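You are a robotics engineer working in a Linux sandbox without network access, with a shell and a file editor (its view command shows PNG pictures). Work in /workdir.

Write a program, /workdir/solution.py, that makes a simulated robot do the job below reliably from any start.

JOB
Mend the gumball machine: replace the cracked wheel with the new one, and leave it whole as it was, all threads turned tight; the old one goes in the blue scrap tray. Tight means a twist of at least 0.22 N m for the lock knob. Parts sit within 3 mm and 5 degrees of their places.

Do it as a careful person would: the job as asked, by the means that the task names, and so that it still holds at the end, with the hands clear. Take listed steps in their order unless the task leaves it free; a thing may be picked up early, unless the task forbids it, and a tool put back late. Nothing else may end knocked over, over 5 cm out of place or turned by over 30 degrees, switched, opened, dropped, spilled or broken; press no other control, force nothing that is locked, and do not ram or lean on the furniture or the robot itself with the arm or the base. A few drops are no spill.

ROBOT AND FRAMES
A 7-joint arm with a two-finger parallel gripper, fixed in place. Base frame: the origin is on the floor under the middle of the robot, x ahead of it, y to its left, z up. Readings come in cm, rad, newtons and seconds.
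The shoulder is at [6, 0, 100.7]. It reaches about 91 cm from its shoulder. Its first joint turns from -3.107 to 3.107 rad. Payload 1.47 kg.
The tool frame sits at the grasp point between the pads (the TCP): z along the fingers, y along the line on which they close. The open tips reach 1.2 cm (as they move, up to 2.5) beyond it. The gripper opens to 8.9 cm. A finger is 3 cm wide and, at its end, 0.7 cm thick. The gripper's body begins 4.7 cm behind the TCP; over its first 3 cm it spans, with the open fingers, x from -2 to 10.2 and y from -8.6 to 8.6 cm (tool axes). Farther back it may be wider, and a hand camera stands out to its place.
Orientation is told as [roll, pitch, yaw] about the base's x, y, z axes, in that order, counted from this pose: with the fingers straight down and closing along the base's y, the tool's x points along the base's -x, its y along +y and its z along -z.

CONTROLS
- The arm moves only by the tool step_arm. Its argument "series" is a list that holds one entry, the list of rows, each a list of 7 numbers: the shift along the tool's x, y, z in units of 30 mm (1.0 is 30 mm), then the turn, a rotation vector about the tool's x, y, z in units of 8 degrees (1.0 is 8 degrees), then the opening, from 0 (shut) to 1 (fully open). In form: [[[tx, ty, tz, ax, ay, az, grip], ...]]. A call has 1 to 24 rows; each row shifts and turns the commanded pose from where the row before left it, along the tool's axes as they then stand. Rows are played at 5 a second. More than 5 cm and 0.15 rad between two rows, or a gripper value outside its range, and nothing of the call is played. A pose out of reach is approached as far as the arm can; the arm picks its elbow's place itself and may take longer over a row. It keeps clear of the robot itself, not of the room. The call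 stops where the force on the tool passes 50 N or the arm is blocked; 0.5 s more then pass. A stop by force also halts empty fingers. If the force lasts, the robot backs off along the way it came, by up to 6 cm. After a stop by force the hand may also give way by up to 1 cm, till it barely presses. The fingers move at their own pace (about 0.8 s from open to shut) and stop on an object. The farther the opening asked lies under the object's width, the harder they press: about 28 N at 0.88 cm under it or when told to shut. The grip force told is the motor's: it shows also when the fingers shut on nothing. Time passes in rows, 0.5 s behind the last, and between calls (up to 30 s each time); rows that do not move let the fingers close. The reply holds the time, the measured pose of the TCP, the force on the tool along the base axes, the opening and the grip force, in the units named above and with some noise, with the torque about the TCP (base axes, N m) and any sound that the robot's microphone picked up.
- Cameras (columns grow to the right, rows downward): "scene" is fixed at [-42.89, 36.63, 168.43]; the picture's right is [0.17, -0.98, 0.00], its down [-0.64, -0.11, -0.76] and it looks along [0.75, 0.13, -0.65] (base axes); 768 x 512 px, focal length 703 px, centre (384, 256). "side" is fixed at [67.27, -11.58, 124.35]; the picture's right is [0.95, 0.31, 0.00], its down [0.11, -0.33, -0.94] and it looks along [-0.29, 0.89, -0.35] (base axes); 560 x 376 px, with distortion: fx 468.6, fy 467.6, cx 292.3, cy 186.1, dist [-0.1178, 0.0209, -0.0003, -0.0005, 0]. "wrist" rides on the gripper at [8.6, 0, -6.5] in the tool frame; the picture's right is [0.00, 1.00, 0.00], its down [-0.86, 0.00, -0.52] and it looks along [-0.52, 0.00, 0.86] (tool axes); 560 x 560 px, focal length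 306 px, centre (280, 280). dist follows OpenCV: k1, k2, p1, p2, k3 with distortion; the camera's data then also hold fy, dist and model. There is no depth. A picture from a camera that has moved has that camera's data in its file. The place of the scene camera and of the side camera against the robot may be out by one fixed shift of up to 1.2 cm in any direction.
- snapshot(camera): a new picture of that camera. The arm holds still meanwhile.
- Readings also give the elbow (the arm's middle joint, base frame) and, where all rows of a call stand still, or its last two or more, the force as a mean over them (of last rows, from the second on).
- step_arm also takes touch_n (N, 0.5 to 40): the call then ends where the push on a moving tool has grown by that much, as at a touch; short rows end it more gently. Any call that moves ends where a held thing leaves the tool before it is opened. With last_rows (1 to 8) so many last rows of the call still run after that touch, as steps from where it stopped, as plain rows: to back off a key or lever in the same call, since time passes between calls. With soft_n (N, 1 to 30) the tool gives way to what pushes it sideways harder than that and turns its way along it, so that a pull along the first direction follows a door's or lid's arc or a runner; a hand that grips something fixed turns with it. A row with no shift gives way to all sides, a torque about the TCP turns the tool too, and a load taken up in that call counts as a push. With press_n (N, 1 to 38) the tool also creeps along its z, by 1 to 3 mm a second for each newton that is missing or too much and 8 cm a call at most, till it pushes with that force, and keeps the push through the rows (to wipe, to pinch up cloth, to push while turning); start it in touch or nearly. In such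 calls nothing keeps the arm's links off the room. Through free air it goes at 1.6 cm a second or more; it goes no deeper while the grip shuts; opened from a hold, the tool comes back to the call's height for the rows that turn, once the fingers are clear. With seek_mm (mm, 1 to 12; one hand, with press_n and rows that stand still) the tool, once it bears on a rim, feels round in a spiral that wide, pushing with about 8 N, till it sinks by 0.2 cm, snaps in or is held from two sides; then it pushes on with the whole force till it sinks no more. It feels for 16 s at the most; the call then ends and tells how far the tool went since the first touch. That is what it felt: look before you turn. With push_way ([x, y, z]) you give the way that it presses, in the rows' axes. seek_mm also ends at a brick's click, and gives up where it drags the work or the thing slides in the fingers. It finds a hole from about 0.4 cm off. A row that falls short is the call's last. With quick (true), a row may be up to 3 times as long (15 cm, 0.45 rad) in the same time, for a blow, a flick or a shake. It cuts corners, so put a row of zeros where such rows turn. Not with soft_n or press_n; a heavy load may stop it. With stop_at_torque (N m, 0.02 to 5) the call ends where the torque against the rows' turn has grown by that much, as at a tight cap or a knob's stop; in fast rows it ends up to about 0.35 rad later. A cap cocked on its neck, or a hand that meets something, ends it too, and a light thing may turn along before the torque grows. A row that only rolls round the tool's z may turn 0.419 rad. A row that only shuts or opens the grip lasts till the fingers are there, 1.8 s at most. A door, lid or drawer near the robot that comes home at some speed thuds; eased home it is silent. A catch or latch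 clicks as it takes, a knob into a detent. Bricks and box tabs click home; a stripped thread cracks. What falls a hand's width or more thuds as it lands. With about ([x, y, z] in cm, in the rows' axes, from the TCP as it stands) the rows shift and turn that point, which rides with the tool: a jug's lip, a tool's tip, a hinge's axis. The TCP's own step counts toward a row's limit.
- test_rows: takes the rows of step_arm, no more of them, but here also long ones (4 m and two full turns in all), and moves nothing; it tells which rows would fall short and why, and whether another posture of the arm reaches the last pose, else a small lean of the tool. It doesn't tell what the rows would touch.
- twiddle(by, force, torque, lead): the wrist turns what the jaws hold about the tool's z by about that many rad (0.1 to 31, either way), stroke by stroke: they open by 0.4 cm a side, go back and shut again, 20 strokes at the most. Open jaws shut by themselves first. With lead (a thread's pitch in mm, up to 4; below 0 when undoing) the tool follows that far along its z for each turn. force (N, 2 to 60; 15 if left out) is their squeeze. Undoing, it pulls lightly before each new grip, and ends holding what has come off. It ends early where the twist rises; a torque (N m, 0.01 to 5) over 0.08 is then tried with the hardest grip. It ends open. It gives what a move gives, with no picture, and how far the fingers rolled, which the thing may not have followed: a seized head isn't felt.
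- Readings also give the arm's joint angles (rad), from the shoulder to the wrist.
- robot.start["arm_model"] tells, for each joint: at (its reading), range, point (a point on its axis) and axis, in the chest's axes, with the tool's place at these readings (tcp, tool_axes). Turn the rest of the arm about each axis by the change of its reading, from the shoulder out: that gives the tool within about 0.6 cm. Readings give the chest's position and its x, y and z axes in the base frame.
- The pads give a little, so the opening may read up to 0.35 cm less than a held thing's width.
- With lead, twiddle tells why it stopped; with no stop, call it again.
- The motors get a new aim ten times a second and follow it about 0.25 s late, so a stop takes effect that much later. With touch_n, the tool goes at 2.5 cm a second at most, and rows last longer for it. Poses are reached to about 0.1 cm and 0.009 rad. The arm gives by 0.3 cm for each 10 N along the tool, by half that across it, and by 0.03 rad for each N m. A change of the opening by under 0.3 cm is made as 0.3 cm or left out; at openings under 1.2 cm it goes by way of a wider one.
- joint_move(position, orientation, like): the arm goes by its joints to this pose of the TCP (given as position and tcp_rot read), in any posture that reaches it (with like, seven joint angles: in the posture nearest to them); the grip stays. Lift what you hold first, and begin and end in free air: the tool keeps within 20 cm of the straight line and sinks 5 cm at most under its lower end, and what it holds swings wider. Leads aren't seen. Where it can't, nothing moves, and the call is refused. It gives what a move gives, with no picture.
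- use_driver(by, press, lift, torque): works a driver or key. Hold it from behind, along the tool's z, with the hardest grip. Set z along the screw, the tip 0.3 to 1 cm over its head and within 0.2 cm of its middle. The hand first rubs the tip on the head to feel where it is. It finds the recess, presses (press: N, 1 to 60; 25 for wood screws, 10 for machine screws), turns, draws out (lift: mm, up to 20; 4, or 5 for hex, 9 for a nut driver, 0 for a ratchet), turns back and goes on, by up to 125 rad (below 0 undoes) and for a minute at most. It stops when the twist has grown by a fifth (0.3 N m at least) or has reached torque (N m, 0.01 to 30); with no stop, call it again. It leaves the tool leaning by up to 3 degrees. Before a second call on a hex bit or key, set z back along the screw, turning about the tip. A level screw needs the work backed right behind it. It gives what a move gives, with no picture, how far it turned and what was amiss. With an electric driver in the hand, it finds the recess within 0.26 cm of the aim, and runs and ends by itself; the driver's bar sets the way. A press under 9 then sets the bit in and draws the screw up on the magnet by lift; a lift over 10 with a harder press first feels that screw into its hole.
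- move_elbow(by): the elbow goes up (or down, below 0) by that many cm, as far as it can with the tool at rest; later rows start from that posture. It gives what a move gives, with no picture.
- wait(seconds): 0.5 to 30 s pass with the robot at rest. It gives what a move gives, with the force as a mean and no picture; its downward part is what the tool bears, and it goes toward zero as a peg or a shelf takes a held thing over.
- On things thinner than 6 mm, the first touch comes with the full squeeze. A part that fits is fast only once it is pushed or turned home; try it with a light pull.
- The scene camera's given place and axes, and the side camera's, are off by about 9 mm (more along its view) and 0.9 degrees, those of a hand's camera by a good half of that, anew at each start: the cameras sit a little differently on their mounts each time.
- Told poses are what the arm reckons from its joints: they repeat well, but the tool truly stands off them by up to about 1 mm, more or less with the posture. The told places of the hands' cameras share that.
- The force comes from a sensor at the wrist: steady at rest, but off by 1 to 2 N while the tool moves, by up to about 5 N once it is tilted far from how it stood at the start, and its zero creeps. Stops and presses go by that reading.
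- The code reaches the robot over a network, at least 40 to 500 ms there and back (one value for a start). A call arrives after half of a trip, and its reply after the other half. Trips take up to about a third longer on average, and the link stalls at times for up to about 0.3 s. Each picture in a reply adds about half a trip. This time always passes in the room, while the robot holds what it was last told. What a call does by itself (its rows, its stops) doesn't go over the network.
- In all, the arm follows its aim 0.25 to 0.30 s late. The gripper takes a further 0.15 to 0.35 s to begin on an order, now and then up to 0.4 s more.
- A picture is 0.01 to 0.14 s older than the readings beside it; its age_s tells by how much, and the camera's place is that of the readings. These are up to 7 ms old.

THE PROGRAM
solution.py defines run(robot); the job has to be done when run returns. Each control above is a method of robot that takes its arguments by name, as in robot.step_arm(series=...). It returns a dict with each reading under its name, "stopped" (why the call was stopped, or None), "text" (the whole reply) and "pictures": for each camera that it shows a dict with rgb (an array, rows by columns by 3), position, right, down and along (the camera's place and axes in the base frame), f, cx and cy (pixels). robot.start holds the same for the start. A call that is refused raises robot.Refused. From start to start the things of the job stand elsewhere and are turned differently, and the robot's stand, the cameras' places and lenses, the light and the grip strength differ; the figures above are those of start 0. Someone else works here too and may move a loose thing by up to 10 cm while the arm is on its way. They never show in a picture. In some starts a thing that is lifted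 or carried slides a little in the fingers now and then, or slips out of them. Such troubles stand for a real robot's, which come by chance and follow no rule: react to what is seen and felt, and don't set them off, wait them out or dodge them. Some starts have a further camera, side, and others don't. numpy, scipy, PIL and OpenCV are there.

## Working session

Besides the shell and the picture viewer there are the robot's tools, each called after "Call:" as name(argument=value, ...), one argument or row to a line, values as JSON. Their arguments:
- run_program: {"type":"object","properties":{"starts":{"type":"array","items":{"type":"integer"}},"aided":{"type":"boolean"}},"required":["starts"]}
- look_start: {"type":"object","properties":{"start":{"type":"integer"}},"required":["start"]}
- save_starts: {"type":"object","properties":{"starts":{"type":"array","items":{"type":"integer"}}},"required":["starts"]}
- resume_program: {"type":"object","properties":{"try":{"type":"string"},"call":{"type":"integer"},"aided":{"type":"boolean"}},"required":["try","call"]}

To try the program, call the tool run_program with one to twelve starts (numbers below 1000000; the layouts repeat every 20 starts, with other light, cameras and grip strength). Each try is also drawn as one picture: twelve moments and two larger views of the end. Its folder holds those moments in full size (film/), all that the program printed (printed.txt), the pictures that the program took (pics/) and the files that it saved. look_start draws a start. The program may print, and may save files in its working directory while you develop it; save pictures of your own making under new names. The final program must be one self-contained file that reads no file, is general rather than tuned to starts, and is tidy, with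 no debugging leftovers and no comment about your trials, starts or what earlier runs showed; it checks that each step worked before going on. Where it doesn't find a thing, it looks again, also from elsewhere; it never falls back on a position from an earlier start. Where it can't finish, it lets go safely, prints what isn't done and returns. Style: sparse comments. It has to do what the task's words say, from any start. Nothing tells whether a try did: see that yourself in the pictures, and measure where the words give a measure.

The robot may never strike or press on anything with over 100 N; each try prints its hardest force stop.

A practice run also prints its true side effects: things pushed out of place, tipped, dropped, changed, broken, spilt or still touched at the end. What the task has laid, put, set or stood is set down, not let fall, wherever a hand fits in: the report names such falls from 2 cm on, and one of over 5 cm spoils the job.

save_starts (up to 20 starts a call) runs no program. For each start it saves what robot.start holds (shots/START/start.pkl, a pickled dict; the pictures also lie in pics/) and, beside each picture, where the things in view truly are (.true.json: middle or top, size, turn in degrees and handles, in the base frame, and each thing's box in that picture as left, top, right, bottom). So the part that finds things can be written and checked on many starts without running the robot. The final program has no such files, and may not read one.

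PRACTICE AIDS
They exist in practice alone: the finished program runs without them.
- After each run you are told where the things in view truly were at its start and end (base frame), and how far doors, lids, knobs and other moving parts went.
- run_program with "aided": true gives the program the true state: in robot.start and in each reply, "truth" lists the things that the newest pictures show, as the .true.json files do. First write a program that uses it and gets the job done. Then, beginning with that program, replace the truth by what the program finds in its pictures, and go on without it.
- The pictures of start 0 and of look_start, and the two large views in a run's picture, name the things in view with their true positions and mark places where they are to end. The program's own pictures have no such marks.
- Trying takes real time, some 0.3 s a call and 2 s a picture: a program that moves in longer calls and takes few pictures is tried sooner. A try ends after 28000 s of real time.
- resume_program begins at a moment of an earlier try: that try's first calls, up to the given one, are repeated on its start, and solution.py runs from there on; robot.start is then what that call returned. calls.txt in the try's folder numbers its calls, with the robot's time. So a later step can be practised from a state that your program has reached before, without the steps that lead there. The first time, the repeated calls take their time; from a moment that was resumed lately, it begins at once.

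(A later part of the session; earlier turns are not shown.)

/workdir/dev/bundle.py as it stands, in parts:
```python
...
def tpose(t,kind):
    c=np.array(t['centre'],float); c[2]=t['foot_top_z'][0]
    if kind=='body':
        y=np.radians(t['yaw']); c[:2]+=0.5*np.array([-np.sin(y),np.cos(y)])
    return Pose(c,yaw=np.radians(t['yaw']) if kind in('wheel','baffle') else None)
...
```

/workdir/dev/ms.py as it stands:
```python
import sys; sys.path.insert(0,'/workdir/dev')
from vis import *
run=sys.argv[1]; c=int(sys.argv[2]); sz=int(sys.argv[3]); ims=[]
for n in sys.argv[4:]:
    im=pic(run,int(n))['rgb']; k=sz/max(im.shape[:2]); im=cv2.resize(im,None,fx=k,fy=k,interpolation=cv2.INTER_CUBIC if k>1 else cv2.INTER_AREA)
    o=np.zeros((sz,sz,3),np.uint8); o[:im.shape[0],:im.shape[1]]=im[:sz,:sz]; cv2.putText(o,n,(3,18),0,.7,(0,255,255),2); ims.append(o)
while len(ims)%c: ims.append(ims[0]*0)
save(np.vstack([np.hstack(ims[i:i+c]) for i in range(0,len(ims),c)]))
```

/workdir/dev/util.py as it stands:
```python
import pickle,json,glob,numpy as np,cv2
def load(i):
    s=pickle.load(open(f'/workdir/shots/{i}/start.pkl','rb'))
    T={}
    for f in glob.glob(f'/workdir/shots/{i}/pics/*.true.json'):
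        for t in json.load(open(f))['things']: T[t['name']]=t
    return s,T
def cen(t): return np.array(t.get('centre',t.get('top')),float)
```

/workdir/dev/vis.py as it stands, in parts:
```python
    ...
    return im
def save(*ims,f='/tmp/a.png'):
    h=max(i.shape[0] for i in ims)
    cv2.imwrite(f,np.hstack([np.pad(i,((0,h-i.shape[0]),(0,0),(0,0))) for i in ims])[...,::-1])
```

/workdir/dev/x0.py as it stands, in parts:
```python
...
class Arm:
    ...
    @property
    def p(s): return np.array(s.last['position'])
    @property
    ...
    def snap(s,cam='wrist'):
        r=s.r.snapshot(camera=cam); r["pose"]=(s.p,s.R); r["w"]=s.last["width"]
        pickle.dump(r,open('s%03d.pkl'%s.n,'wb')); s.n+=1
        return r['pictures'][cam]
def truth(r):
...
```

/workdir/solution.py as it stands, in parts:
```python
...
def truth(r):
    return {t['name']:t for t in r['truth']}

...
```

Call:
run_program(
  starts=[10],
  aided=true,
)

```text
start 10: the program ran to its end; ended at 50 s after 12 calls; force stops 0; side effects: none; picture: runs/019_start10/film.png
truly, at the start (base frame, cm): new wheel middle [36.3, 62.8, 75.0], turned -57.0 degrees; baffle plate middle [46.0, 53.7, 81.5], turned -45.0 degrees; clear globe middle [46.0, 53.7, 85.9], turned -45.0 degrees; globe lid middle [46.0, 53.7, 91.3], turned -45.0 degrees; lock knob middle [46.0, 53.7, 93.4], turned -45.0 degrees; cracked wheel middle [46.0, 53.7, 79.6], turned -45.0 degrees; blue scrap tray top [29.6, 77.8, 74.4], turned -52.0 degrees; machine body middle [45.6, 53.4, 83.7], turned -45.0 degrees
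truly, at the end (base frame, cm): new wheel middle [36.3, 62.8, 75.0], turned -57.0 degrees; baffle plate middle [46.0, 53.7, 81.5], turned -45.0 degrees; clear globe middle [46.0, 53.7, 85.9], turned -45.0 degrees; globe lid middle [46.0, 53.7, 91.3], turned -45.0 degrees; lock knob middle [46.0, 53.7, 93.5], turned -61.0 degrees; cracked wheel middle [46.0, 53.7, 79.6], turned -45.0 degrees; blue scrap tray top [29.6, 77.8, 74.4], turned -52.0 degrees; machine body middle [45.6, 53.4, 83.7], turned -45.0 degrees; blue scrap tray middle [29.6, 77.8, 75.1], turned -52.0 degrees; gumball machine leaflet middle [64.5, 86.3, 87.3], turned -58.0 degrees
a err [-0.09  0.03 -0.01] t 2.3 [37.91, 43.03, 105.99] [0.193, 0.073, -0.988] F [-0.1, 0.1, 0.4] M [-0.03, -0.01, 0.0] w 3.98 0.0  
(np.float64(50.42), [0.871, 0.024, 0.061, 1.805, 0.0, 1.105, -1.215])
b err [ 0.03 -0.04  0.08] t 4.5 [45.99, 53.7, 99.08] [0.164, 0.06, -0.99] F [-0.3, -0.1, 0.4] M [0.0, -0.04, -0.02] w 3.98 0.2  
(np.float64(59.56), [0.881, 0.564, 0.073, 1.248, -0.044, 1.157, -1.194])
  s0 [('lock knob', [46.0, 53.7, 93.4], -45.0, 0)]
c err [0.02 0.01 0.03] t 6.5 [45.98, 53.75, 97.03] [0.065, 0.021, -0.993] F [-0.1, 0.0, -0.1] M [-0.01, -0.01, 0.0] w 3.98 0.0  
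(np.float64(61.4), [0.89, 0.688, 0.072, 1.075, -0.051, 1.314, -1.192])
d err [-0.05  0.02  0.01] t 8.0 [45.91, 53.76, 95.21] [0.0, -0.003, -0.995] F [-0.3, -0.2, 0.0] M [0.03, -0.04, 0.0] w 3.98 0.0  
(np.float64(62.41), [0.895, 0.778, 0.072, 0.96, -0.054, 1.407, -1.192])
w t 9.6 [45.93, 53.76, 95.24] [0.002, -0.003, -0.995] F [-0.3, -0.3, 0.0] M [0.04, -0.04, 0.0] w 3.98 0.1  
(np.float64(62.39), [0.895, 0.778, 0.072, 0.958, -0.054, 1.407, -1.192])
every row is in reach
tw t 44.7 [45.95, 53.77, 95.43] [-0.003, 0.001, -1.283] F [-0.4, -0.5, 0.3] M [0.08, -0.06, 0.0] w 4.1 0.0  
(np.float64(62.53), [0.84, 0.789, 0.176, 0.942, -0.124, 1.421, -0.874])
e err [0.05 0.03 0.  ] t 46.0 [46.01, 53.77, 95.9] [-0.002, 0.002, -0.992] F [-0.2, -0.1, 0.1] M [0.02, -0.03, 0.01] w 4.1 0.0  
(np.float64(62.69), [0.817, 0.794, 0.227, 0.925, -0.159, 1.438, -1.154])
f err [0.04 0.01 0.  ] t 47.0 [46.0, 53.75, 96.6] [-0.002, 0.002, -0.993] F [0.0, -0.2, 0.4] M [0.02, 0.01, 0.0] w 4.1 0.1  
(np.float64(62.9), [0.819, 0.799, 0.225, 0.895, -0.159, 1.461, -1.154])
g err [0.01 0.02 0.03] t 48.0 [45.97, 53.76, 97.43] [-0.002, 0.002, -0.993] F [0.0, -0.4, 0.2] M [0.05, -0.01, -0.01] w 4.1 0.0  
(np.float64(63.17), [0.824, 0.805, 0.225, 0.862, -0.159, 1.489, -1.154])
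h err [-0.07  0.    0.02] t 49.8 [45.89, 53.74, 100.02] [0.197, 0.073, -0.986] F [-0.2, -0.2, 0.3] M [0.04, -0.04, -0.01] w 4.1 0.1  
(np.float64(59.05), [0.757, 0.538, 0.25, 1.29, -0.147, 1.121, -1.14])
```

```bash
cd /workdir; mkdir -p dev/old; cp src/*.py dev/old/
cat > src/a_head.py <<'E'
"""Mend the gumball machine: strip it down to the wheel, swap that, and build it up again.

Lengths are in cm. A part's own frame has its origin in the middle of its underside.
"""
from dataclasses import dataclass, field

import cv2
import numpy as np
from scipy.optimize import least_squares
from scipy.spatial.transform import Rotation

UP = np.array([0.0, 0.0, 1.0])
FINGERS_DOWN = np.diag([-1.0, 1.0, -1.0])
SHOULDER = np.array([6.0, 0.0, 100.7])
USUAL_TABLE = 74.0
FULL_OPENING = 8.9


class Trouble(Exception):
    """A step did not work."""


def length(v):
    return np.linalg.norm(v, axis=-1)


def unit(v):
    return v / (length(v)[..., None] + 1e-12)


def turn(vector):
    return Rotation.from_rotvec(vector).as_matrix()


def turn_vector(matrix):
    return Rotation.from_matrix(matrix).as_rotvec()


def wrap(angle, period=2 * np.pi):
    return (angle + period / 2) % period - period / 2


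def radial(angle):
    return np.stack([np.cos(angle), np.sin(angle), np.zeros_like(angle)], -1)


def bearing(v):
    return np.arctan2(v[..., 1], v[..., 0])


def apart(a, b):
    """Distance as seen from above."""
    return length((a - b)[..., :2])


def righting(axis):
    """The least turn that stands this axis upright."""
    return turn(unit(np.cross(axis, UP)) * np.arccos(np.clip(axis[2], -1, 1)))


def lattice(middle, radius, step, rise=0.0):
    """Places within a radius of the middle, and up to a rise above and below it."""
    across = np.arange(-int(radius / step), int(radius / step) + 1) * step
    heights = np.arange(-int(rise / step), int(rise / step) + 1) * step
    offsets = np.stack(np.meshgrid(across, across, heights), -1).reshape(-1, 3)
    return middle + offsets[length(offsets[:, :2]) <= radius]


def fingertip(width):
    """How far the fingertips reach beyond the TCP at this opening."""
    return np.interp(width, [0, 2, 3.5, 5.1, 7, 8.9], [2.55, 2.55, 2.46, 2.27, 1.85, 1.21])


@dataclass
class Pose:
    """Where a thing is, and how well the pictures bear that out."""
    place: np.ndarray
    axes: np.ndarray = field(default_factory=lambda: np.eye(3))
    score: float = 0.0

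    def moved(self, step):
        return Pose(self.place + step[:3], turn(step[3:6]) @ self.axes)

    def shifted(self, shift):
        return Pose(self.place + shift, self.axes)

    def carry(self, points):
        return points @ self.axes.T + self.place

    def inverse(self):
        return Pose(-self.place @ self.axes, self.axes.T)

    def __matmul__(self, other):
        return Pose(self.carry(other.place), self.axes @ other.axes)

    @property
    def yaw(self):
        return float(bearing(righting(self.axes[:, 2]) @ self.axes[:, 0]))

    @property
    def lean(self):
        return float(np.arccos(np.clip(self.axes[2, 2], -1, 1)))


E
cat > src/b_parts.py <<'E'
# ---------------------------------------------------------------- the parts

@dataclass
class Shape:
    """A round body: profiles and sharp rims of (r, z), solid tubes (outer r, inner r, z, z), and holes."""
    profiles: list
    rims: list
    solids: list
    holes: tuple = None

    def plus(self, other, height):
        return Shape(self.profiles + [[(r, z + height) for r, z in line] for line in other.profiles],
                     self.rims + [(r, z + height) for r, z in other.rims],
                     self.solids + [(a, b, c + height, d + height) for a, b, c, d in other.solids])

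    def plain(self):
        return Shape(self.profiles, self.rims, self.solids)


def disc_with_hub(radius, thick, hub, top, holes):
    return Shape([[(radius, 0), (radius, thick)], [(hub, thick), (hub, top)]],
                 [(radius, 0), (radius, thick), (hub, top), (0.3, top)],
                 [(radius, 0, 0, thick), (hub, 0, thick - 0.1, top)], (*holes, thick))


RIM, ROD_TOP = 7.4, 19.4
BODY = Shape([[(5.76, 0.05), (5.76, 0.6), (5.14, 1.5), (4.74, 2.7), (4.61, 3.9), (4.58, 5.1), (4.58, RIM)],
              [(0.26, 8.6), (0.26, ROD_TOP - 0.1)]],
             [(5.76, 0.05), (4.58, RIM), (4.18, RIM)],
             [(5.76, 0, 0, 0.6), (5.4, 0, 0, 1.1), (5.14, 0, 0, 1.5), (4.92, 0, 0, 2.1), (4.74, 0, 0, 2.7),
              (4.58, 0, 0, 4.6), (4.58, 4.18, 4.5, RIM)])
WHEEL = disc_with_hub(3.5, 0.69, 1.09, 1.98, (3, 2.3, 0.82))
BAFFLE = disc_with_hub(3.99, 0.3, 0.87, 1.7, (4, 2.2, 0.93))
GLOBE = Shape([[(5.28 * np.cos(a), 4.27 + 5.28 * np.sin(a)) for a in np.linspace(-0.7, 1.05, 15)],
               [(2.59, 8.9), (2.59, 9.78)]], [(2.59, 9.78), (3.96, 0)], [])
LID = Shape([[(2.96, 0), (2.96, 0.6), (2.85, 0.8), (2.6, 0.92), (1.24, 1.2)], [(1.24, 1.2), (1.24, 2.08)]],
            [(2.96, 0), (1.24, 2.08), (0.3, 2.08)],
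            [(2.96, 0, 0, 0.6), (2.6, 0, 0, 0.92), (1.24, 0, 0.8, 2.08)])
KNOB = Shape([[(1.34, 0.38), (1.34, 1.69)]], [(1.34, 0.38), (1.34, 1.69)], [(1.34, 0, 0.38, 1.69)])


@dataclass(eq=False)
class Part:
    """A loose part. The fingers take it by a hub, with the hand tilted so that the rod can pass it."""
    name: str
    shape: Shape
    radius: float
    height: float
    seat: float
    hub: float
    opening: float
    tilt: float
    hold: tuple
    pose: Pose = None
    seated: bool = True
    home_yaw: float = 0.0

    @property
    def period(self):
        return 2 * np.pi / self.shape.holes[0] if self.shape.holes else 2 * np.pi

    def grip(self, place, yaw):
        """The hand's pose for taking the part at a place."""
        return Pose(place + self.hold[0] * radial(yaw) + self.hold[1] * UP, hand_axes(yaw, self.tilt))


def hand_axes(yaw, tilt):
    """The fingers point down and, by the tilt, forward along the yaw; the camera is behind them."""
    return turn(yaw * UP) @ turn([0, -tilt, 0]) @ FINGERS_DOWN


def list_parts():
    wheel = (WHEEL, 3.5, 2.0, 4.6, 2.16, 3.3, 0.663, (-0.66, 3.73))
    return [Part("lock knob", KNOB, 1.4, 2.0, 18.4, 2.67, 4.4, 0.0, (0.0, 2.8)),
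            Part("lid", LID, 3.0, 2.1, 16.3, 2.5, 4.2, 0.26, (-0.15, 4.08)),
            Part("globe", GLOBE, 5.3, 9.8, 7.0, 5.15, 7.0, 0.35, (-0.45, 11.3)),
            Part("baffle plate", BAFFLE, 4.0, 1.7, 6.7, 1.77, 3.2, 0.663, (-0.66, 3.36)),
            Part("cracked wheel", *wheel),
            Part("new wheel", *wheel, seated=False)]


E
cat > src/c_vision.py <<'E'
# ---------------------------------------------------------------- pictures

class View:
    """One picture with its camera; mount is the correction to the told place of the camera."""

    def __init__(self, picture, mount=None, hand=None, width=0.0):
        self.rgb = np.asarray(picture["rgb"])
        self.told = np.array(picture["position"], float)
        self.told_axes = np.array([picture[k] for k in ("right", "down", "along")], float)
        self.focal = float(picture["f"])
        self.centre = np.array([picture["cx"], picture["cy"]]) - 0.5
        self.hand, self.width = hand, width
        self.aim(np.zeros(6) if mount is None else mount)
        self.smooth = cv2.GaussianBlur(self.rgb.astype(np.float32), (0, 0), 0.8)
        gx, gy = (cv2.Sobel(self.smooth, cv2.CV_32F, *way) / 8 for way in ((1, 0), (0, 1)))
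        xx, yy, xy = (gx * gx).mean(-1), (gy * gy).mean(-1), (gx * gy).mean(-1)
        self.steepness = np.sqrt(xx + yy)
        self.grain = max(0.5, float(np.percentile(np.r_[self.steepness[self.steepness > 0.03], 0], 35)))
        # The cosine and sine of twice the edge's angle, weighted by how clear the edge is.
        self.edges = np.dstack([xx - yy, 2 * xy]) / (xx + yy + (2.5 * self.grain) ** 2)[..., None]

    def aim(self, mount):
        self.eye = self.told + mount[:3] @ self.told_axes
        self.axes = turn(mount[3:]) @ self.told_axes

    def project(self, points):
        q = (points - self.eye) @ self.axes.T
        return q[..., :2] / np.maximum(q[..., 2:], 1e-3) * self.focal + self.centre

    def sees(self, points):
        """Whether points are in the picture and not behind the fingers."""
        uv = self.project(points)
        rows, columns = self.rgb.shape[:2]
        ok = (uv > 3).all(-1) & (uv[..., 0] < columns - 4) & (uv[..., 1] < rows - 4)
        if self.hand is None:
            return ok
        to_hand = self.hand.inverse()
        eye = to_hand.carry(self.eye)
        way = to_hand.carry(points) - eye
        way[np.abs(way) < 1e-9] = 1e-9
        tip, half = fingertip(self.width), self.width / 2
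        boxes = [((-2.5, -6, -9), (2.5, 6, -4.4))]
        for side in (-1, 1):
            for inner, outer, back, front in ((-0.15, 0.9, -2, 0.12), (-0.15, 1.3, -4, -0.8), (-1, 5, -9, -3.3)):
                left, right = sorted((side * (half + inner), side * (half + outer)))
                boxes.append(((-1.65, left, tip + back), (1.65, right, tip + front)))
        for low, high in boxes:
            a, b = (low - eye) / way, (high - eye) / way
            enter, leave = np.minimum(a, b).max(-1), np.maximum(a, b).min(-1)
            ok &= ~((enter < leave) & (enter < 1) & (leave > 0))
        return ok

    def step_at(self, place):
        """What two pixels span at a place."""
        return 2 * length(place - self.eye) / self.focal

    def excess(self, channel):
        """By how much one colour outweighs the other two, from -1 to 1."""
        own, other = self.smooth[..., channel], np.delete(self.smooth, channel, -1).max(-1)
        return (own - other) / (own + other + 20)


def sample(image, uv):
    flat = np.clip(uv.reshape(-1, 2), -9, 9999).astype(np.float32)
    rows = np.pad(flat, ((0, 1024 - len(flat) % 1024), (0, 0))).reshape(-1, 1024, 2)
    out = cv2.remap(image, rows, None, cv2.INTER_LINEAR, borderMode=cv2.BORDER_REPLICATE)
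    return out.reshape((-1,) + image.shape[2:])[:len(flat)].reshape(uv.shape[:-1] + image.shape[2:])


def hidden(points, eye, solids):
    """Whether tubes round the z axis stand between points and the eye."""
    way = eye - points
    way[np.abs(way[:, 2]) < 1e-6, 2] = 1e-6
    nearest = -(points[:, :2] * way[:, :2]).sum(1) / ((way[:, :2] ** 2).sum(1) + 1e-9)
    behind = np.zeros(len(points), bool)
    for outer, inner, low, high in solids:
        a, b = (low + 0.02 - points[:, 2]) / way[:, 2], (high - 0.02 - points[:, 2]) / way[:, 2]
        a, b = np.maximum(np.minimum(a, b), 0), np.minimum(np.maximum(a, b), 1)
        radii = [length(points[:, :2] + t[:, None] * way[:, :2]) for t in (np.clip(nearest, a, b), a, b)]
        behind |= (a < b) & (radii[0] < outer - 0.04) & (np.maximum(radii[1], radii[2]) > inner)
    return behind


def outline(shape, eye, pitch):
    """Points and tangents of the edges of a shape that are visible from an eye in its frame."""
    points, tangents = [], []
    distance, facing = length(eye[:2]) + 1e-6, bearing(eye)

    def add_ring(middle, r, cosines=(-2, 2)):
        angles = np.linspace(0, 2 * np.pi, max(14, int(2 * np.pi * r / pitch)), endpoint=False)
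        angles = facing + angles[(np.cos(angles) > min(cosines)) & (np.cos(angles) < max(cosines))]
        points.append(middle + r * radial(angles))
        tangents.append(radial(angles + np.pi / 2))

    for r, z in shape.rims:
        add_ring(z * UP, r)
    if shape.holes:
        count, away, r, z = shape.holes
        for k in range(count):
            add_ring(away * radial(2 * np.pi * k / count) + z * UP, r)
    for profile in shape.profiles:
        slopes = [(r1 - r0) / (z1 - z0) for (r0, z0), (r1, z1) in zip(profile, profile[1:])]
        for (r, z), *sides in zip(profile[1:], slopes, slopes[1:]):
            add_ring(z * UP, r, [(r + slope * (eye[2] - z)) / distance for slope in sides])
        for (r0, z0), (r1, z1), slope in zip(profile, profile[1:], slopes):
            cosine = (r0 + slope * (eye[2] - z0)) / distance
            if abs(cosine) < 1:
                count = max(1, round(np.hypot(r1 - r0, z1 - z0) / pitch))
                t = (np.arange(count)[:, None] + 0.5) / count
                for out in radial(facing + np.arccos(cosine) * np.array([-1, 1])):
                    points.append((r0 + (r1 - r0) * t) * out + (z0 + (z1 - z0) * t) * UP)
                    tangents.append(np.tile(unit(slope * out + UP), (count, 1)))
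    points, tangents = np.concatenate(points), np.concatenate(tangents)
    seen = ~hidden(points, eye, shape.solids)
    return points[seen], tangents[seen]


def edges_in(view, shape, pose, pitch=0.2):
    """A posed shape's visible edge points, their pixels and normals, and a count to weigh them against."""
    points, tangents = outline(shape, pose.inverse().carry(view.eye), pitch)
    seen = view.sees(pose.carry(points))
    count = max(seen.sum(), 0.7 * len(seen))
    points, tangents = points[seen], tangents[seen]
    uv = view.project(pose.carry(points))
    along = unit(view.project(pose.carry(points + 0.01 * tangents)) - uv)
    return points, uv, along[:, ::-1] * (1, -1), count


def agreement(view, uv, normals):
    edges = sample(view.edges, uv)
    nx, ny = normals[..., 0], normals[..., 1]
    return edges[..., 0] * (nx * nx - ny * ny) + edges[..., 1] * 2 * nx * ny


def nearest_edges(view, uv, normals, reach):
    """The offset along each normal to the likeliest edge, and how far that can be trusted."""
    steps = np.arange(-reach - 1, reach + 1.01, 0.5)
    line = sample(view.smooth, uv[:, None] + steps[None, :, None] * normals[:, None])
    slope = np.sqrt(((line[:, 2:] - line[:, :-2]) ** 2).mean(-1))
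    left, mid, right, steps = slope[:, :-2], slope[:, 1:-1], slope[:, 2:], steps[2:-2]
    clear = mid ** 2 / (mid ** 2 + (3 * view.grain) ** 2) * (mid / (mid.max(1, keepdims=True) + 1e-6)) ** 0.3
    merit = np.where((mid >= left) & (mid > right), clear * np.exp(-0.5 * (steps / (0.7 * reach)) ** 2), 0)
    rows, best = np.arange(len(uv)), merit.argmax(1)
    left, mid, right = left[rows, best], mid[rows, best], right[rows, best]
    offset = steps[best] + 0.25 * np.clip((left - right) / np.minimum(left - 2 * mid + right, -1e-6), -1, 1)
    trust = np.clip(agreement(view, uv + offset[:, None] * normals, normals), 0, 1)
    return offset, trust * (merit[rows, best] > 0)


# The ways in which a fit may move a pose: each row is a likely shift and turn.
FLAT = np.diag([3, 3, 0, 0, 0, 0.5])[[0, 1, 5]]
UPRIGHT = np.diag([3, 3, 3, 0, 0, 0.5])[[0, 1, 2, 5]]
FREE = np.diag([1, 1, 1, 0.1, 0.1, 0.5])
MOUNT_SPREAD = np.array([0.5, 0.5, 0.5, 0.008, 0.008, 0.008])


def fit(views, shape, pose, freedom=FLAT, reaches=(3, 3, 2, 2, 1.5, 1.5), mount=None):
    """Pull a pose, and the camera's mount if one is given, onto the edges in some pictures."""
    own = len(freedom)
    total = np.r_[np.zeros(own), [] if mount is None else mount / MOUNT_SPREAD]
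    for reach in reaches:
        normal, right = np.eye(len(total)), -total
        for view in views:
            points, uv, normals, _ = edges_in(view, shape, pose)
            if len(points) < 8:
                continue
            offset, trust = nearest_edges(view, uv, normals, reach)
            nudged = [view.project(pose.moved(1e-4 * way).carry(points)) for way in freedom]
            if mount is not None:
                for way in np.diag(MOUNT_SPREAD):
                    view.aim(mount + 1e-4 * way)
                    nudged.append(view.project(pose.carry(points)))
            slopes = ((np.array(nudged) - uv) * normals).sum(-1) / 1e-4
            weight = 0.5 * trust / (1 + (offset / (0.4 * reach)) ** 2) ** 2
            normal += (slopes * weight) @ slopes.T
            right += slopes @ (weight * offset)
        step = np.linalg.solve(normal, right)
        pose, total = pose.moved(step[:own] @ freedom), total + step
        if mount is not None:
            mount[:] = total[own:] * MOUNT_SPREAD
            for view in views:
                view.aim(mount)
    pose.score = rate(views, shape, pose)
    return pose


def rate(views, shape, pose):
    """The share of a posed shape's visible edges that the pictures bear out."""
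    good, total = 0.0, 5.0
    for view in views:
        _, uv, normals, count = edges_in(view, shape, pose)
        total += count
        if len(uv) >= 8:
            offset, trust = nearest_edges(view, uv, normals, 2)
            good += (trust * np.exp(-0.5 * offset ** 2)).sum()
    return float(good / total)


def best_of(poses):
    return max(poses, key=lambda pose: pose.score)


def with_holes(view, shape, pose, freedom):
    """Turn a pose about its own axis till the holes match."""
    if not shape.holes:
        return pose
    holes = Shape([], [], shape.solids, shape.holes)
    turned = [Pose(pose.place, pose.axes @ turn(angle * UP))
              for angle in np.linspace(-np.pi, np.pi, 36, endpoint=False) / shape.holes[0]]
    return fit([view], shape, max(turned, key=lambda pose: rate([view], holes, pose)), freedom)


def search(view, shape, places, freedom=FLAT, axes=None, tries=4):
    """The pose that fits a shape best, starting from the likeliest of many places."""
    axes = np.eye(3) if axes is None else axes
    if not len(places):
        return Pose(np.zeros(3))
    plain, scores = shape.plain(), np.zeros(len(places))
    tiles = np.floor((places - places.min(0)) / 5) @ (1, 1e3, 1e6)
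    for tile in np.unique(tiles):
        group = np.flatnonzero(tiles == tile)
        points, _, normals, count = edges_in(view, plain, Pose(places[group].mean(0), axes), 0.4)
        if len(points) >= 8:
            uv = view.project(places[group, None] + points @ axes.T)
            scores[group] = agreement(view, uv, normals).sum(1) / (count + 5)
    poses = []
    for _ in range(tries):
        place = places[scores.argmax()]
        scores[length(places - place) < 2.5 * view.step_at(place)] = -1
        poses.append(fit([view], plain, Pose(place, axes), freedom))
    return with_holes(view, shape, best_of(poses), freedom)


def search_near(view, shape, middle, radius, rise=0.0):
    places = lattice(middle, radius, view.step_at(middle), rise)
    return search(view, shape, places, UPRIGHT if rise else FLAT)


def find_machine(view, shape, table):
    """Search the whole picture, at the places where both the foot and the lid would show red."""
    red = cv2.dilate((view.excess(0) > 0.2).astype(np.float32), np.ones((7, 7)))
    places = lattice(SHOULDER * (1, 1, 0) + table * UP, 85, 0.35)
    for height in (2.5, 17.2):
        places = places[sample(red, view.project(places + height * UP)) > 0.5]
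    return search(view, shape, places[view.sees(places + 9 * UP)], tries=6)


def calibrate(views, sightings, shape, mount):
    """Find the camera's mount, and the pose of a shape, from sightings of it in several pictures."""
    marks = np.array([[4, 0, 0], [-4, 0, 0], [0, 4, RIM], [0, -4, RIM], [0, 0, ROD_TOP]], float)
    pixels = [view.project(pose.place + marks @ righting(pose.axes[:, 2])) for view, pose in zip(views, sightings)]

    def misfit(x):
        for view in views:
            view.aim(x[3:])
        misses = [(view.project(x[:3] + marks) - uv).ravel() for view, uv in zip(views, pixels)]
        return np.concatenate(misses + [x[3:] / MOUNT_SPREAD])

    x = least_squares(misfit, np.r_[sightings[-1].place, mount], loss="soft_l1", x_scale="jac").x
    misfit(x)
    mount[:] = x[3:]
    return fit(views, shape, Pose(x[:3]), UPRIGHT, (3, 3, 2, 2, 2, 1.5, 1.5, 1.5), mount)


def find_tray(view, table, near, radius):
    """The pose of a blue patch of the tray's size that lies wholly in the picture, or None."""
    step, count = 0.25, int(radius / 0.25) + 40
    across = np.arange(-count, count + 1) * step
    cells = np.stack(np.meshgrid(near[0] + across, near[1] + across, [table]), -1)[:, :, 0]
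    blue = (view.excess(2) > 0.09).astype(np.uint8)
    patches = np.zeros_like(blue)
    cv2.fillPoly(patches, cv2.findContours(blue, cv2.RETR_EXTERNAL, cv2.CHAIN_APPROX_SIMPLE)[0], 1)
    inside = sample(patches, view.project(cells + 0.3 * UP)) & sample(patches, view.project(cells + 2.0 * UP))
    trays = []
    for contour in cv2.findContours(inside, cv2.RETR_EXTERNAL, cv2.CHAIN_APPROX_SIMPLE)[0]:
        middle, size, angle = cv2.minAreaRect(contour)
        short, long = sorted(np.array(size) * step)
        tray = Pose(cells[0, 0] + np.r_[middle, 0] * step, turn(np.radians(angle) * UP))
        tray.score = cv2.contourArea(contour) * step ** 2 / (short * long + 1)
        if 9.5 < short and long < 14 and tray.score > 0.75 and view.sees(tray.place + 6 * radial(np.arange(6.0))).all():
            trays.append(tray)
    return best_of(trays) if trays else None


E
cat > dev/data.py <<'E'
import sys,glob,pickle,importlib,time,numpy as np,cv2
exec(compile(''.join(open(f).read() for f in sorted(glob.glob('/workdir/src/[a-z]_*.py'))),'sol','exec'),globals())
np.set_printoptions(precision=2,suppress=True,linewidth=170)
def rdir(run): return glob.glob(f'/workdir/runs/{int(run):03d}_*')[0]
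def rec(run,n): return pickle.load(open(f'{rdir(run)}/s{n:03d}.pkl','rb'))
def view(run,n,mount=None):
    r=rec(run,n); c=r['pictures']['wrist']
    if mount is None: mount=r.get('mount')
    return View(c,mount,Pose(*r['pose']),r['w']),{t['name']:t for t in r.get('truth') or []}
def overlay(v,shape,pose,size=450,pad=12,color=(0,255,0)):
    _,uv,n,_=edges_in(v,shape,pose)
    if len(uv)==0: return cv2.resize(v.rgb,(size,size))
    lo,hi=uv.min(0)-pad,uv.max(0)+pad; c=(lo+hi)/2; k=size/(hi-lo).max()
    M=np.array([[k,0,size/2-k*c[0]],[0,k,size/2-k*c[1]]]); im=cv2.warpAffine(v.rgb,M,(size,size),flags=cv2.INTER_CUBIC)
    for p in uv@M[:,:2].T+M[:,2]: cv2.circle(im,(int(p[0]*8),int(p[1]*8)),7,color,-1,cv2.LINE_AA,3)
    return im
def grid(ims,c,f='/tmp/a.png'):
    ims=list(ims)
    while len(ims)%c: ims.append(ims[0]*0)
    cv2.imwrite(f,np.vstack([np.hstack(ims[i:i+c]) for i in range(0,len(ims),c)])[...,::-1])
def label(im,t): cv2.putText(im,str(t),(3,16),0,.5,(0,0,0),3); cv2.putText(im,str(t),(3,16),0,.5,(255,255,0),1); return im
def tplace(t):
    c=np.array(t.get('centre',t.get('top')),float)
    if 'foot_top_z' in t: c[2]=t['foot_top_z'][0]
    if t['name']=='machine body': y=np.radians(t['yaw']); c[:2]+=0.5*np.array([-np.sin(y),np.cos(y)])
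    return c
E
cat > /tmp/t.py <<'E'
import sys; sys.path.insert(0,'/workdir/dev')
from data import *
from util import load
W=BODY.plus(LID,16.3).plus(KNOB,18.4)
for i in range(20):
    s,T=load(i); v=View(s['pictures']['scene']); t=time.time()
    p=find_machine(v,W,74); e=p.place-tplace(T['machine body']); t1=time.time()-t
    tr=find_tray(v,74,p.place,50)
    pl=lattice(p.place,40,v.step_at(p.place)); w=search(v,WHEEL,pl[apart(pl,p.place)>8.5])
    print(i,e,round(p.score,2),round(t1,1),'tray',tr and (tr.place-tplace(T['blue scrap tray'])-e,round(tr.score,2)),'wheel',w.place-tplace(T['new wheel'])-e if 'new wheel' in T else None,round(w.score,2),round(time.time()-t,1))
E
python3 /tmp/t.py
```

```text
Traceback (most recent call last):
  File "/tmp/t.py", line 7, in <module>
    p=find_machine(v,W,74); e=p.place-tplace(T['machine body']); t1=time.time()-t
                                             ~^^^^^^^^^^^^^^^^
KeyError: 'machine body'
```

```bash
cd /workdir; sed -i "s/tplace(T\['machine body'\])/np.r_[tplace(T['lock knob'])[:2],74]/" /tmp/t.py; python3 /tmp/t.py
```

```text
0 [-0.85  0.06  0.  ] 0.65 0.2 tray (array([ 0.73,  0.03, -0.4 ]), np.float64(0.94)) wheel [0.25 0.05 0.  ] 0.81 0.6
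1 [2.38 1.31 0.  ] 0.59 0.2 tray (array([-0.51,  0.07, -0.4 ]), np.float64(0.94)) wheel [-0.17  0.1   0.  ] 0.78 0.6
2 [ 1.09 -1.42  0.  ] 0.57 0.2 tray (array([-0.38,  0.35, -0.4 ]), np.float64(0.93)) wheel [-0.37  0.34  0.  ] 0.81 0.6
3 [ 1.81 -0.76  0.  ] 0.55 0.2 tray (array([-0.13,  0.68,  0.  ]), np.float64(0.92)) wheel [-0.68  0.47  0.  ] 0.79 0.6
4 [-1.45 -0.12  0.  ] 0.49 0.2 tray (array([ 0.6 , -0.46, -0.4 ]), np.float64(0.93)) wheel [ 0.25 -0.26  0.  ] 0.79 0.6
5 [-0.38 -0.56  0.  ] 0.58 0.2 tray (array([-0.03,  0.33,  0.  ]), np.float64(0.93)) wheel [ 0.13 -0.09  0.  ] 0.84 0.7
6 [ 0.13 -2.99  0.  ] 0.61 0.2 tray (array([-0.8 ,  0.13, -0.4 ]), np.float64(0.93)) wheel [-0.7   0.31  0.  ] 0.79 0.5
7 [-0.39 -0.34  0.  ] 0.59 0.2 tray (array([ 0.12,  0.39, -0.4 ]), np.float64(0.93)) wheel [-0.16  0.09  0.  ] 0.79 0.5
8 [-1.02 -0.01  0.  ] 0.5 0.2 tray (array([ 0.36,  0.54, -0.4 ]), np.float64(0.93)) wheel [0.19 0.26 0.  ] 0.81 0.6
9 [-1.52 -0.65  0.  ] 0.54 0.2 tray (array([ 0.84, -0.36, -0.4 ]), np.float64(0.94)) wheel [ 0.43 -0.19  0.  ] 0.79 0.6
10 [-0.34  0.86  0.  ] 0.58 0.2 tray (array([-0.4 , -0.31, -0.4 ]), np.float64(0.93)) wheel [-0.22 -0.21  0.  ] 0.83 0.5
11 [2.28 1.39 0.  ] 0.55 0.2 tray (array([ 0.24,  0.36, -0.4 ]), np.float64(0.94)) wheel [-0.18  0.23  0.  ] 0.83 0.6
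12 [-1.41  1.13  0.  ] 0.53 0.2 tray (array([ 0.48, -0.58, -0.4 ]), np.float64(0.94)) wheel [ 0.26 -0.23  0.  ] 0.8 0.6
13 [1.87 0.63 0.  ] 0.49 0.2 tray (array([-0.45,  0.48, -0.4 ]), np.float64(0.96)) wheel [-0.19 -0.05  0.  ] 0.75 0.6
14 [ 2.58 -1.42  0.  ] 0.54 0.2 tray (array([-0.66,  0.74, -0.4 ]), np.float64(0.94)) wheel [-0.7   0.42  0.  ] 0.74 0.7
15 [ 1.68 -1.56  0.  ] 0.56 0.2 tray (array([-0.51,  0.23, -0.4 ]), np.float64(0.94)) wheel [-0.32 -0.01  0.  ] 0.81 0.6
16 [ 3.34 -0.71  0.  ] 0.52 0.2 tray (array([-0.96, -0.05, -0.4 ]), np.float64(0.93)) wheel [-0.64 -0.26  0.  ] 0.81 0.7
17 [-1.57  1.72  0.  ] 0.56 0.2 tray (array([-0.68,  0.33,  0.  ]), np.float64(0.93)) wheel [32.08 13.2   0.  ] 0.3 0.7
18 [ 0.36 -2.11  0.  ] 0.54 0.2 tray (array([-0.75,  0.23, -0.4 ]), np.float64(0.94)) wheel [-0.61  0.18  0.  ] 0.75 0.5
19 [-1.29  0.32  0.  ] 0.61 0.2 tray (array([ 0.4 , -0.17, -0.4 ]), np.float64(0.94)) wheel [0.11 0.07 0.  ] 0.82 0.6
```

```bash
cd /workdir
cat > src/d_arm.py <<'E'
# ---------------------------------------------------------------- the arm

class Arm:
    def __init__(self, robot):
        self.robot, self.mount = robot, np.zeros(6)
        self.note(robot.start)
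        self.aim, self.opening = self.pose, min(self.width, FULL_OPENING)

    def note(self, reply):
        axes = Rotation.from_euler("xyz", reply["tcp_rot"]).as_matrix() @ FINGERS_DOWN
        self.pose = Pose(np.array(reply["position"], float), axes)
        self.width, self.joints, self.stopped = reply["width"], reply["joint angles"], reply["stopped"]
        self.force, self.twist = np.array(reply["contact_force"], float), reply["moment"][2]

    def use(self, control, **arguments):
        """Call a control that leaves the hand at a pose of its own choosing."""
        self.note(getattr(self.robot, control)(**arguments))
        self.aim = self.pose

    def play(self, rows, **options):
        grip = float(self.opening / FULL_OPENING)
        self.note(self.robot.step_arm(series=[[[*map(float, row), grip] for row in rows]], **options))

    def line(self, goal, step=4.0, swing=0.13, **options):
        """Go straight to a pose; tells whether the hand got there."""
        shift, spin = goal.place - self.aim.place, turn_vector(self.aim.axes.T @ goal.axes)
        count = int(max(1, np.ceil(length(shift) / step), np.ceil(length(spin) / swing)))
        rows = [np.r_[shift @ self.aim.axes @ turn(spin * k / count) / 3, np.degrees(spin) / 8] / count
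                for k in range(count)]
        for first in range(0, count, 24):
            self.play(rows[first:first + 24], **options)
            if self.stopped:
                break
        miss, skew = self.pose.place - goal.place, turn_vector(self.pose.axes @ goal.axes.T)
        if self.stopped or length(miss) > 0.35 or length(skew) > 0.03:
            self.aim = self.pose
            return not self.stopped and length(miss) < 0.8 and length(skew) < 0.06
        self.aim = goal.moved(np.r_[miss * min(0.5, length(shift) / 30), skew * min(0.5, length(spin))])
        return True

    def to_height(self, z, step=2.5, **options):
        return self.line(self.aim.shifted((z - self.aim.place[2]) * UP), step, **options)

    def roll(self, angle, swing):
        """Turn about the fingers' axis, clockwise as seen from behind them."""
        count = int(min(24, np.ceil(abs(angle) / swing + 1e-6)))
        self.play([(0, 0, 0, 0, 0, np.degrees(angle) / 8 / count)] * count)
        self.aim = self.pose if self.stopped else Pose(self.aim.place, self.aim.axes @ turn(angle * UP))

    def rest(self, rows=2, **options):
        self.play(np.zeros((rows, 6)), **options)

    def jaws(self, opening):
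        self.opening = opening
        self.rest()

    def feel_for_hole(self):
        self.rest(4, press_n=3, seek_mm=4, push_way=[float(x) for x in -self.pose.axes[2]])
        self.aim = self.pose

    def look(self):
        self.rest()
        return View(self.robot.snapshot(camera="wrist")["pictures"]["wrist"], self.mount, self.pose, self.width)

    def look_from_afar(self):
        return View(self.robot.snapshot(camera="scene")["pictures"]["scene"])


EASY_REACH, FULL_REACH, LEAST_REACH = 60.5, 63.4, 23.0


def stretch(places, axes):
    """How far the wrist stands from the shoulder."""
    way = places - 24.7 * axes[:, 2] - SHOULDER
    along = way @ axes[:, 2]
    return np.hypot(along, np.sqrt((way ** 2).sum(-1) - along ** 2) - 7.6)


def within_reach(pose):
    """The pose, with the hand leaning back toward the shoulder if need be."""
    hinge = np.cross(radial(bearing(pose.place - SHOULDER)), UP)
    for lean in np.arange(0, 0.7, 0.03):
        axes = turn(lean * hinge) @ pose.axes
        if stretch(pose.place, axes) < EASY_REACH:
            break
    return Pose(pose.place, axes)


def looking_at(point, distance, elevation, swing, tilt):
    """The hand's pose with its camera at a distance from a point, swung round from the shoulder's side."""
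    yaw = bearing(point - SHOULDER) - swing
    eye = point + distance * (np.sin(elevation) * UP - np.cos(elevation) * radial(yaw))
    axes = hand_axes(yaw, tilt)
    return Pose(eye - axes @ (8.6, 0, -6.5), axes)


def hand_balls(width):
    """Balls (x, y, z, r) that cover the hand, in the tool's frame."""
    tip, half = fingertip(width), width / 2
    balls = [(0, 0, -16, 4.2), (0, 0, -21, 4.5), (0, 0, -26, 6.0), (9, 0, -8, 2.0), (5.5, 0, -10, 2.3),
             (-3.8, 0, -10, 2.4)]
    for side in (-1, 1):
        balls += [(x, side * (half + 0.3), tip - 0.6, 0.65) for x in (-1, 0, 1)]
        balls += [(0, side * (half + 0.4), tip - 2.4, 1.5), (0, side * (half + 1.2), tip - 5, 1.7),
                  (0, side * (half + 2.6), -6, 1.9), (0, side * 2.4, -7.3, 2.8), (0, side * 1.5, -11.5, 3.9)]
    return np.array(balls)


E
cat > src/e_table.py <<'E'
# ---------------------------------------------------------------- room on the table

def gap(points, radii, columns):
    """The least room between balls, along the last axis but one, and columns (x, y, top, r)."""
    if not len(columns):
        return np.full(points.shape[:-2], 99.0)
    aside = np.maximum(apart(points[..., None, :], columns[:, :3]) - columns[:, 3], 0)
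    above = np.maximum(points[..., 2:] - columns[:, 2], 0)
    return (np.hypot(aside, above).min(-1) - radii).min(-1)


class Table:
    """A map of where the table top is bare."""
    STEP, HALF, TALLEST = 0.5, 110, 27.0

    def __init__(self, middle):
        self.middle = middle
        across = np.arange(-self.HALF, self.HALF + 1) * self.STEP
        self.cells = middle + np.stack(np.meshgrid(across, across, [0.0]), -1)[:, :, 0]
        self.bare = np.zeros(self.cells.shape[:2], bool)
        self.margins = self.walls = np.zeros(self.bare.shape, np.float32)

    def add(self, view, columns):
        """Take in the plain stretches that have the colour of the table round the machine, and join it."""
        seen = view.sees(self.cells) & (length(self.cells - view.eye) < 75)
        for x, y, top, radius in columns:
            foot = np.array([x, y, self.middle[2]])
            tube = (radius + 0.3, 0, 0, top - foot[2] + 0.3)
            seen[seen] = ~hidden(self.cells[seen] - foot, view.eye - foot, [tube])
        uv = view.project(self.cells)
        colours = sample(view.smooth, uv) + 1
        light = colours.mean(-1)
        steepness = sample(cv2.dilate(view.steepness, np.ones((4, 4))), uv)
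        plain = seen & (steepness < 2.2 * view.grain + 0.012 * light)
        seeds = plain & (self.bare | (apart(self.cells, self.middle) < 10.5))
        if seeds.sum() < 20:
            return
        tint = colours / light[..., None]
        plain &= (light > 0.5 * np.median(light[seeds])) & (length(tint - np.median(tint[seeds], 0)) < 0.2)
        plain = cv2.morphologyEx(plain.astype(np.uint8), cv2.MORPH_OPEN, np.ones((4, 4)), anchor=(-1, -1))
        labels = cv2.connectedComponents(plain, connectivity=4)[1]
        votes = np.bincount(labels[seeds], minlength=labels.max() + 1)
        self.bare |= (votes[labels] >= 15) & (labels > 0)

    def finish(self, columns):
        """Known things may leave; whatever else lies beyond the machine is taken to be tall."""
        under = (apart(self.cells[..., None, :], columns[:, :3]) < columns[:, 3] + 1.5).any(-1)
        top = cv2.morphologyEx((self.bare | under).astype(np.uint8), cv2.MORPH_CLOSE, np.ones((5, 5)))
        beyond = (self.cells - self.middle) @ radial(bearing(self.middle - SHOULDER)) > 8
        self.margins, self.walls = (self.STEP * cv2.distanceTransform(free, cv2.DIST_L2, 5)
                                    for free in (top, top | ~beyond))

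    def read(self, layer, points):
        return sample(layer, (points - self.middle)[..., :2] / self.STEP + self.HALF)

    def wall_gap(self, points, radii):
        above = np.maximum(points[..., 2] - self.middle[2] - self.TALLEST, 0)
        return (np.hypot(self.read(self.walls, points), above) - radii).min(-1)

    def spots(self, radius):
        return self.cells[::2, ::2][self.margins[::2, ::2] > radius]


E
cat > src/f_job.py <<'E'
# ---------------------------------------------------------------- the job

SEEN = 0.42
CRUISE = 12.0
TRAY_FLOOR = 0.4
# The hand's yaw, counted back from the bearing of its place; the last joint's stop lies near zero.
SWINGS = np.radians(np.arange(15, 116, 5))
# Views of the machine: distance, elevation, swing and tilt.
SURVEY = [(38, 1.05, 0.4, 0.1), (32, 1.1, 1.9, 0.0), (25, 0.6, 1.75, 0.6), (25, 0.5, 0.35, 0.66), (24, 1.15, 0.9, 0.05)]


class Slipped(Trouble):
    """The part has left the fingers."""


class Job:
    def __init__(self, robot):
        self.robot, self.arm = robot, Arm(robot)
        self.parts = list_parts()
        self.knob, self.lid, self.globe, self.baffle, self.old, self.new = self.parts
        self.machine = self.tray = self.table = None
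        self.held = self.hold = None

    # What stands where.

    def on_machine(self, height):
        return self.machine.place + height * UP

    def machine_shape(self):
        shape = BODY
        for part in (self.lid, self.knob):
            if part.seated:
                shape = shape.plus(part.shape, part.seat)
        return shape

    def columns(self, skip=()):
        """The known things as upright columns (x, y, top, r)."""
        columns = [(*self.on_machine(RIM), 7.5), (*self.on_machine(ROD_TOP), 0.3)]
        if self.tray:
            corners = self.tray.carry(5.0 * radial(np.pi / 4 * np.arange(1, 8, 2)) + 2.2 * UP)
            columns += [(*corner, 3.0) for corner in corners] + [(*self.tray.carry(2.2 * UP), 6.0)]
        for part in self.parts:
            if part is not self.held and part not in skip and (part.seated or part.pose):
                foot = self.on_machine(part.seat) if part.seated else part.pose.place
                columns.append((*(foot + part.height * UP), part.radius))
        return np.array(columns)

    def note_machine(self, view):
        """Measure the machine anew in a picture; tells whether it was there."""
        for radius in (1.0, 13.0):
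            pose = search_near(view, self.machine_shape(), self.machine.place, radius)
            if pose.score > SEEN:
                self.machine = pose
                return True
        return False

    def note_part(self, view, part, radius):
        """Measure a part on the table anew, within a radius of where it was."""
        middle = np.r_[part.pose.place[:2], self.machine.place[2]]
        places = lattice(middle, radius, view.step_at(middle))
        places = places[gap(places[:, None], part.radius - 2.5, self.columns([part])) > 0]
        pose = search(view, part.shape, places, axes=turn(part.pose.yaw * UP))
        if pose.score > SEEN:
            part.pose = pose
        return pose.score > SEEN

    def note_tray(self, view):
        tray = find_tray(view, self.machine.place[2], self.tray.place, 22)
        self.tray = tray or self.tray
        return tray is not None

    def note_hold(self, view):
        """Measure how the held part sits: between the pads it can slide, pitch and spin."""
        part, hand = self.held, self.arm.pose
        pose = hand @ self.hold
        x, y, z = hand.axes.T
        lever = pose.place - hand.carry((0.6, 0, 2.0))
        freedom = np.array([[*(0.3 * x), 0, 0, 0], [*(0.3 * z), 0, 0, 0], [*(0.03 * y), 0, 0, 0],
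                            [*np.cross(0.05 * y, lever), *(0.05 * y)], [0, 0, 0, *(0.01 * np.cross(y, UP))],
                            [0, 0, 0, *(0.1 * pose.axes[:, 2])]])
        found = fit([view], part.shape, pose, freedom)
        if found.score < SEEN:
            slides = lattice(np.zeros(3), 1.5, 0.08) @ (x, z, y)
            pitched = [pose.moved(pitch * freedom[3]) for pitch in np.arange(-8, 8.1, 1)]
            found = best_of([found] + [search(view, part.shape, start.place + slides, freedom, start.axes, 1)
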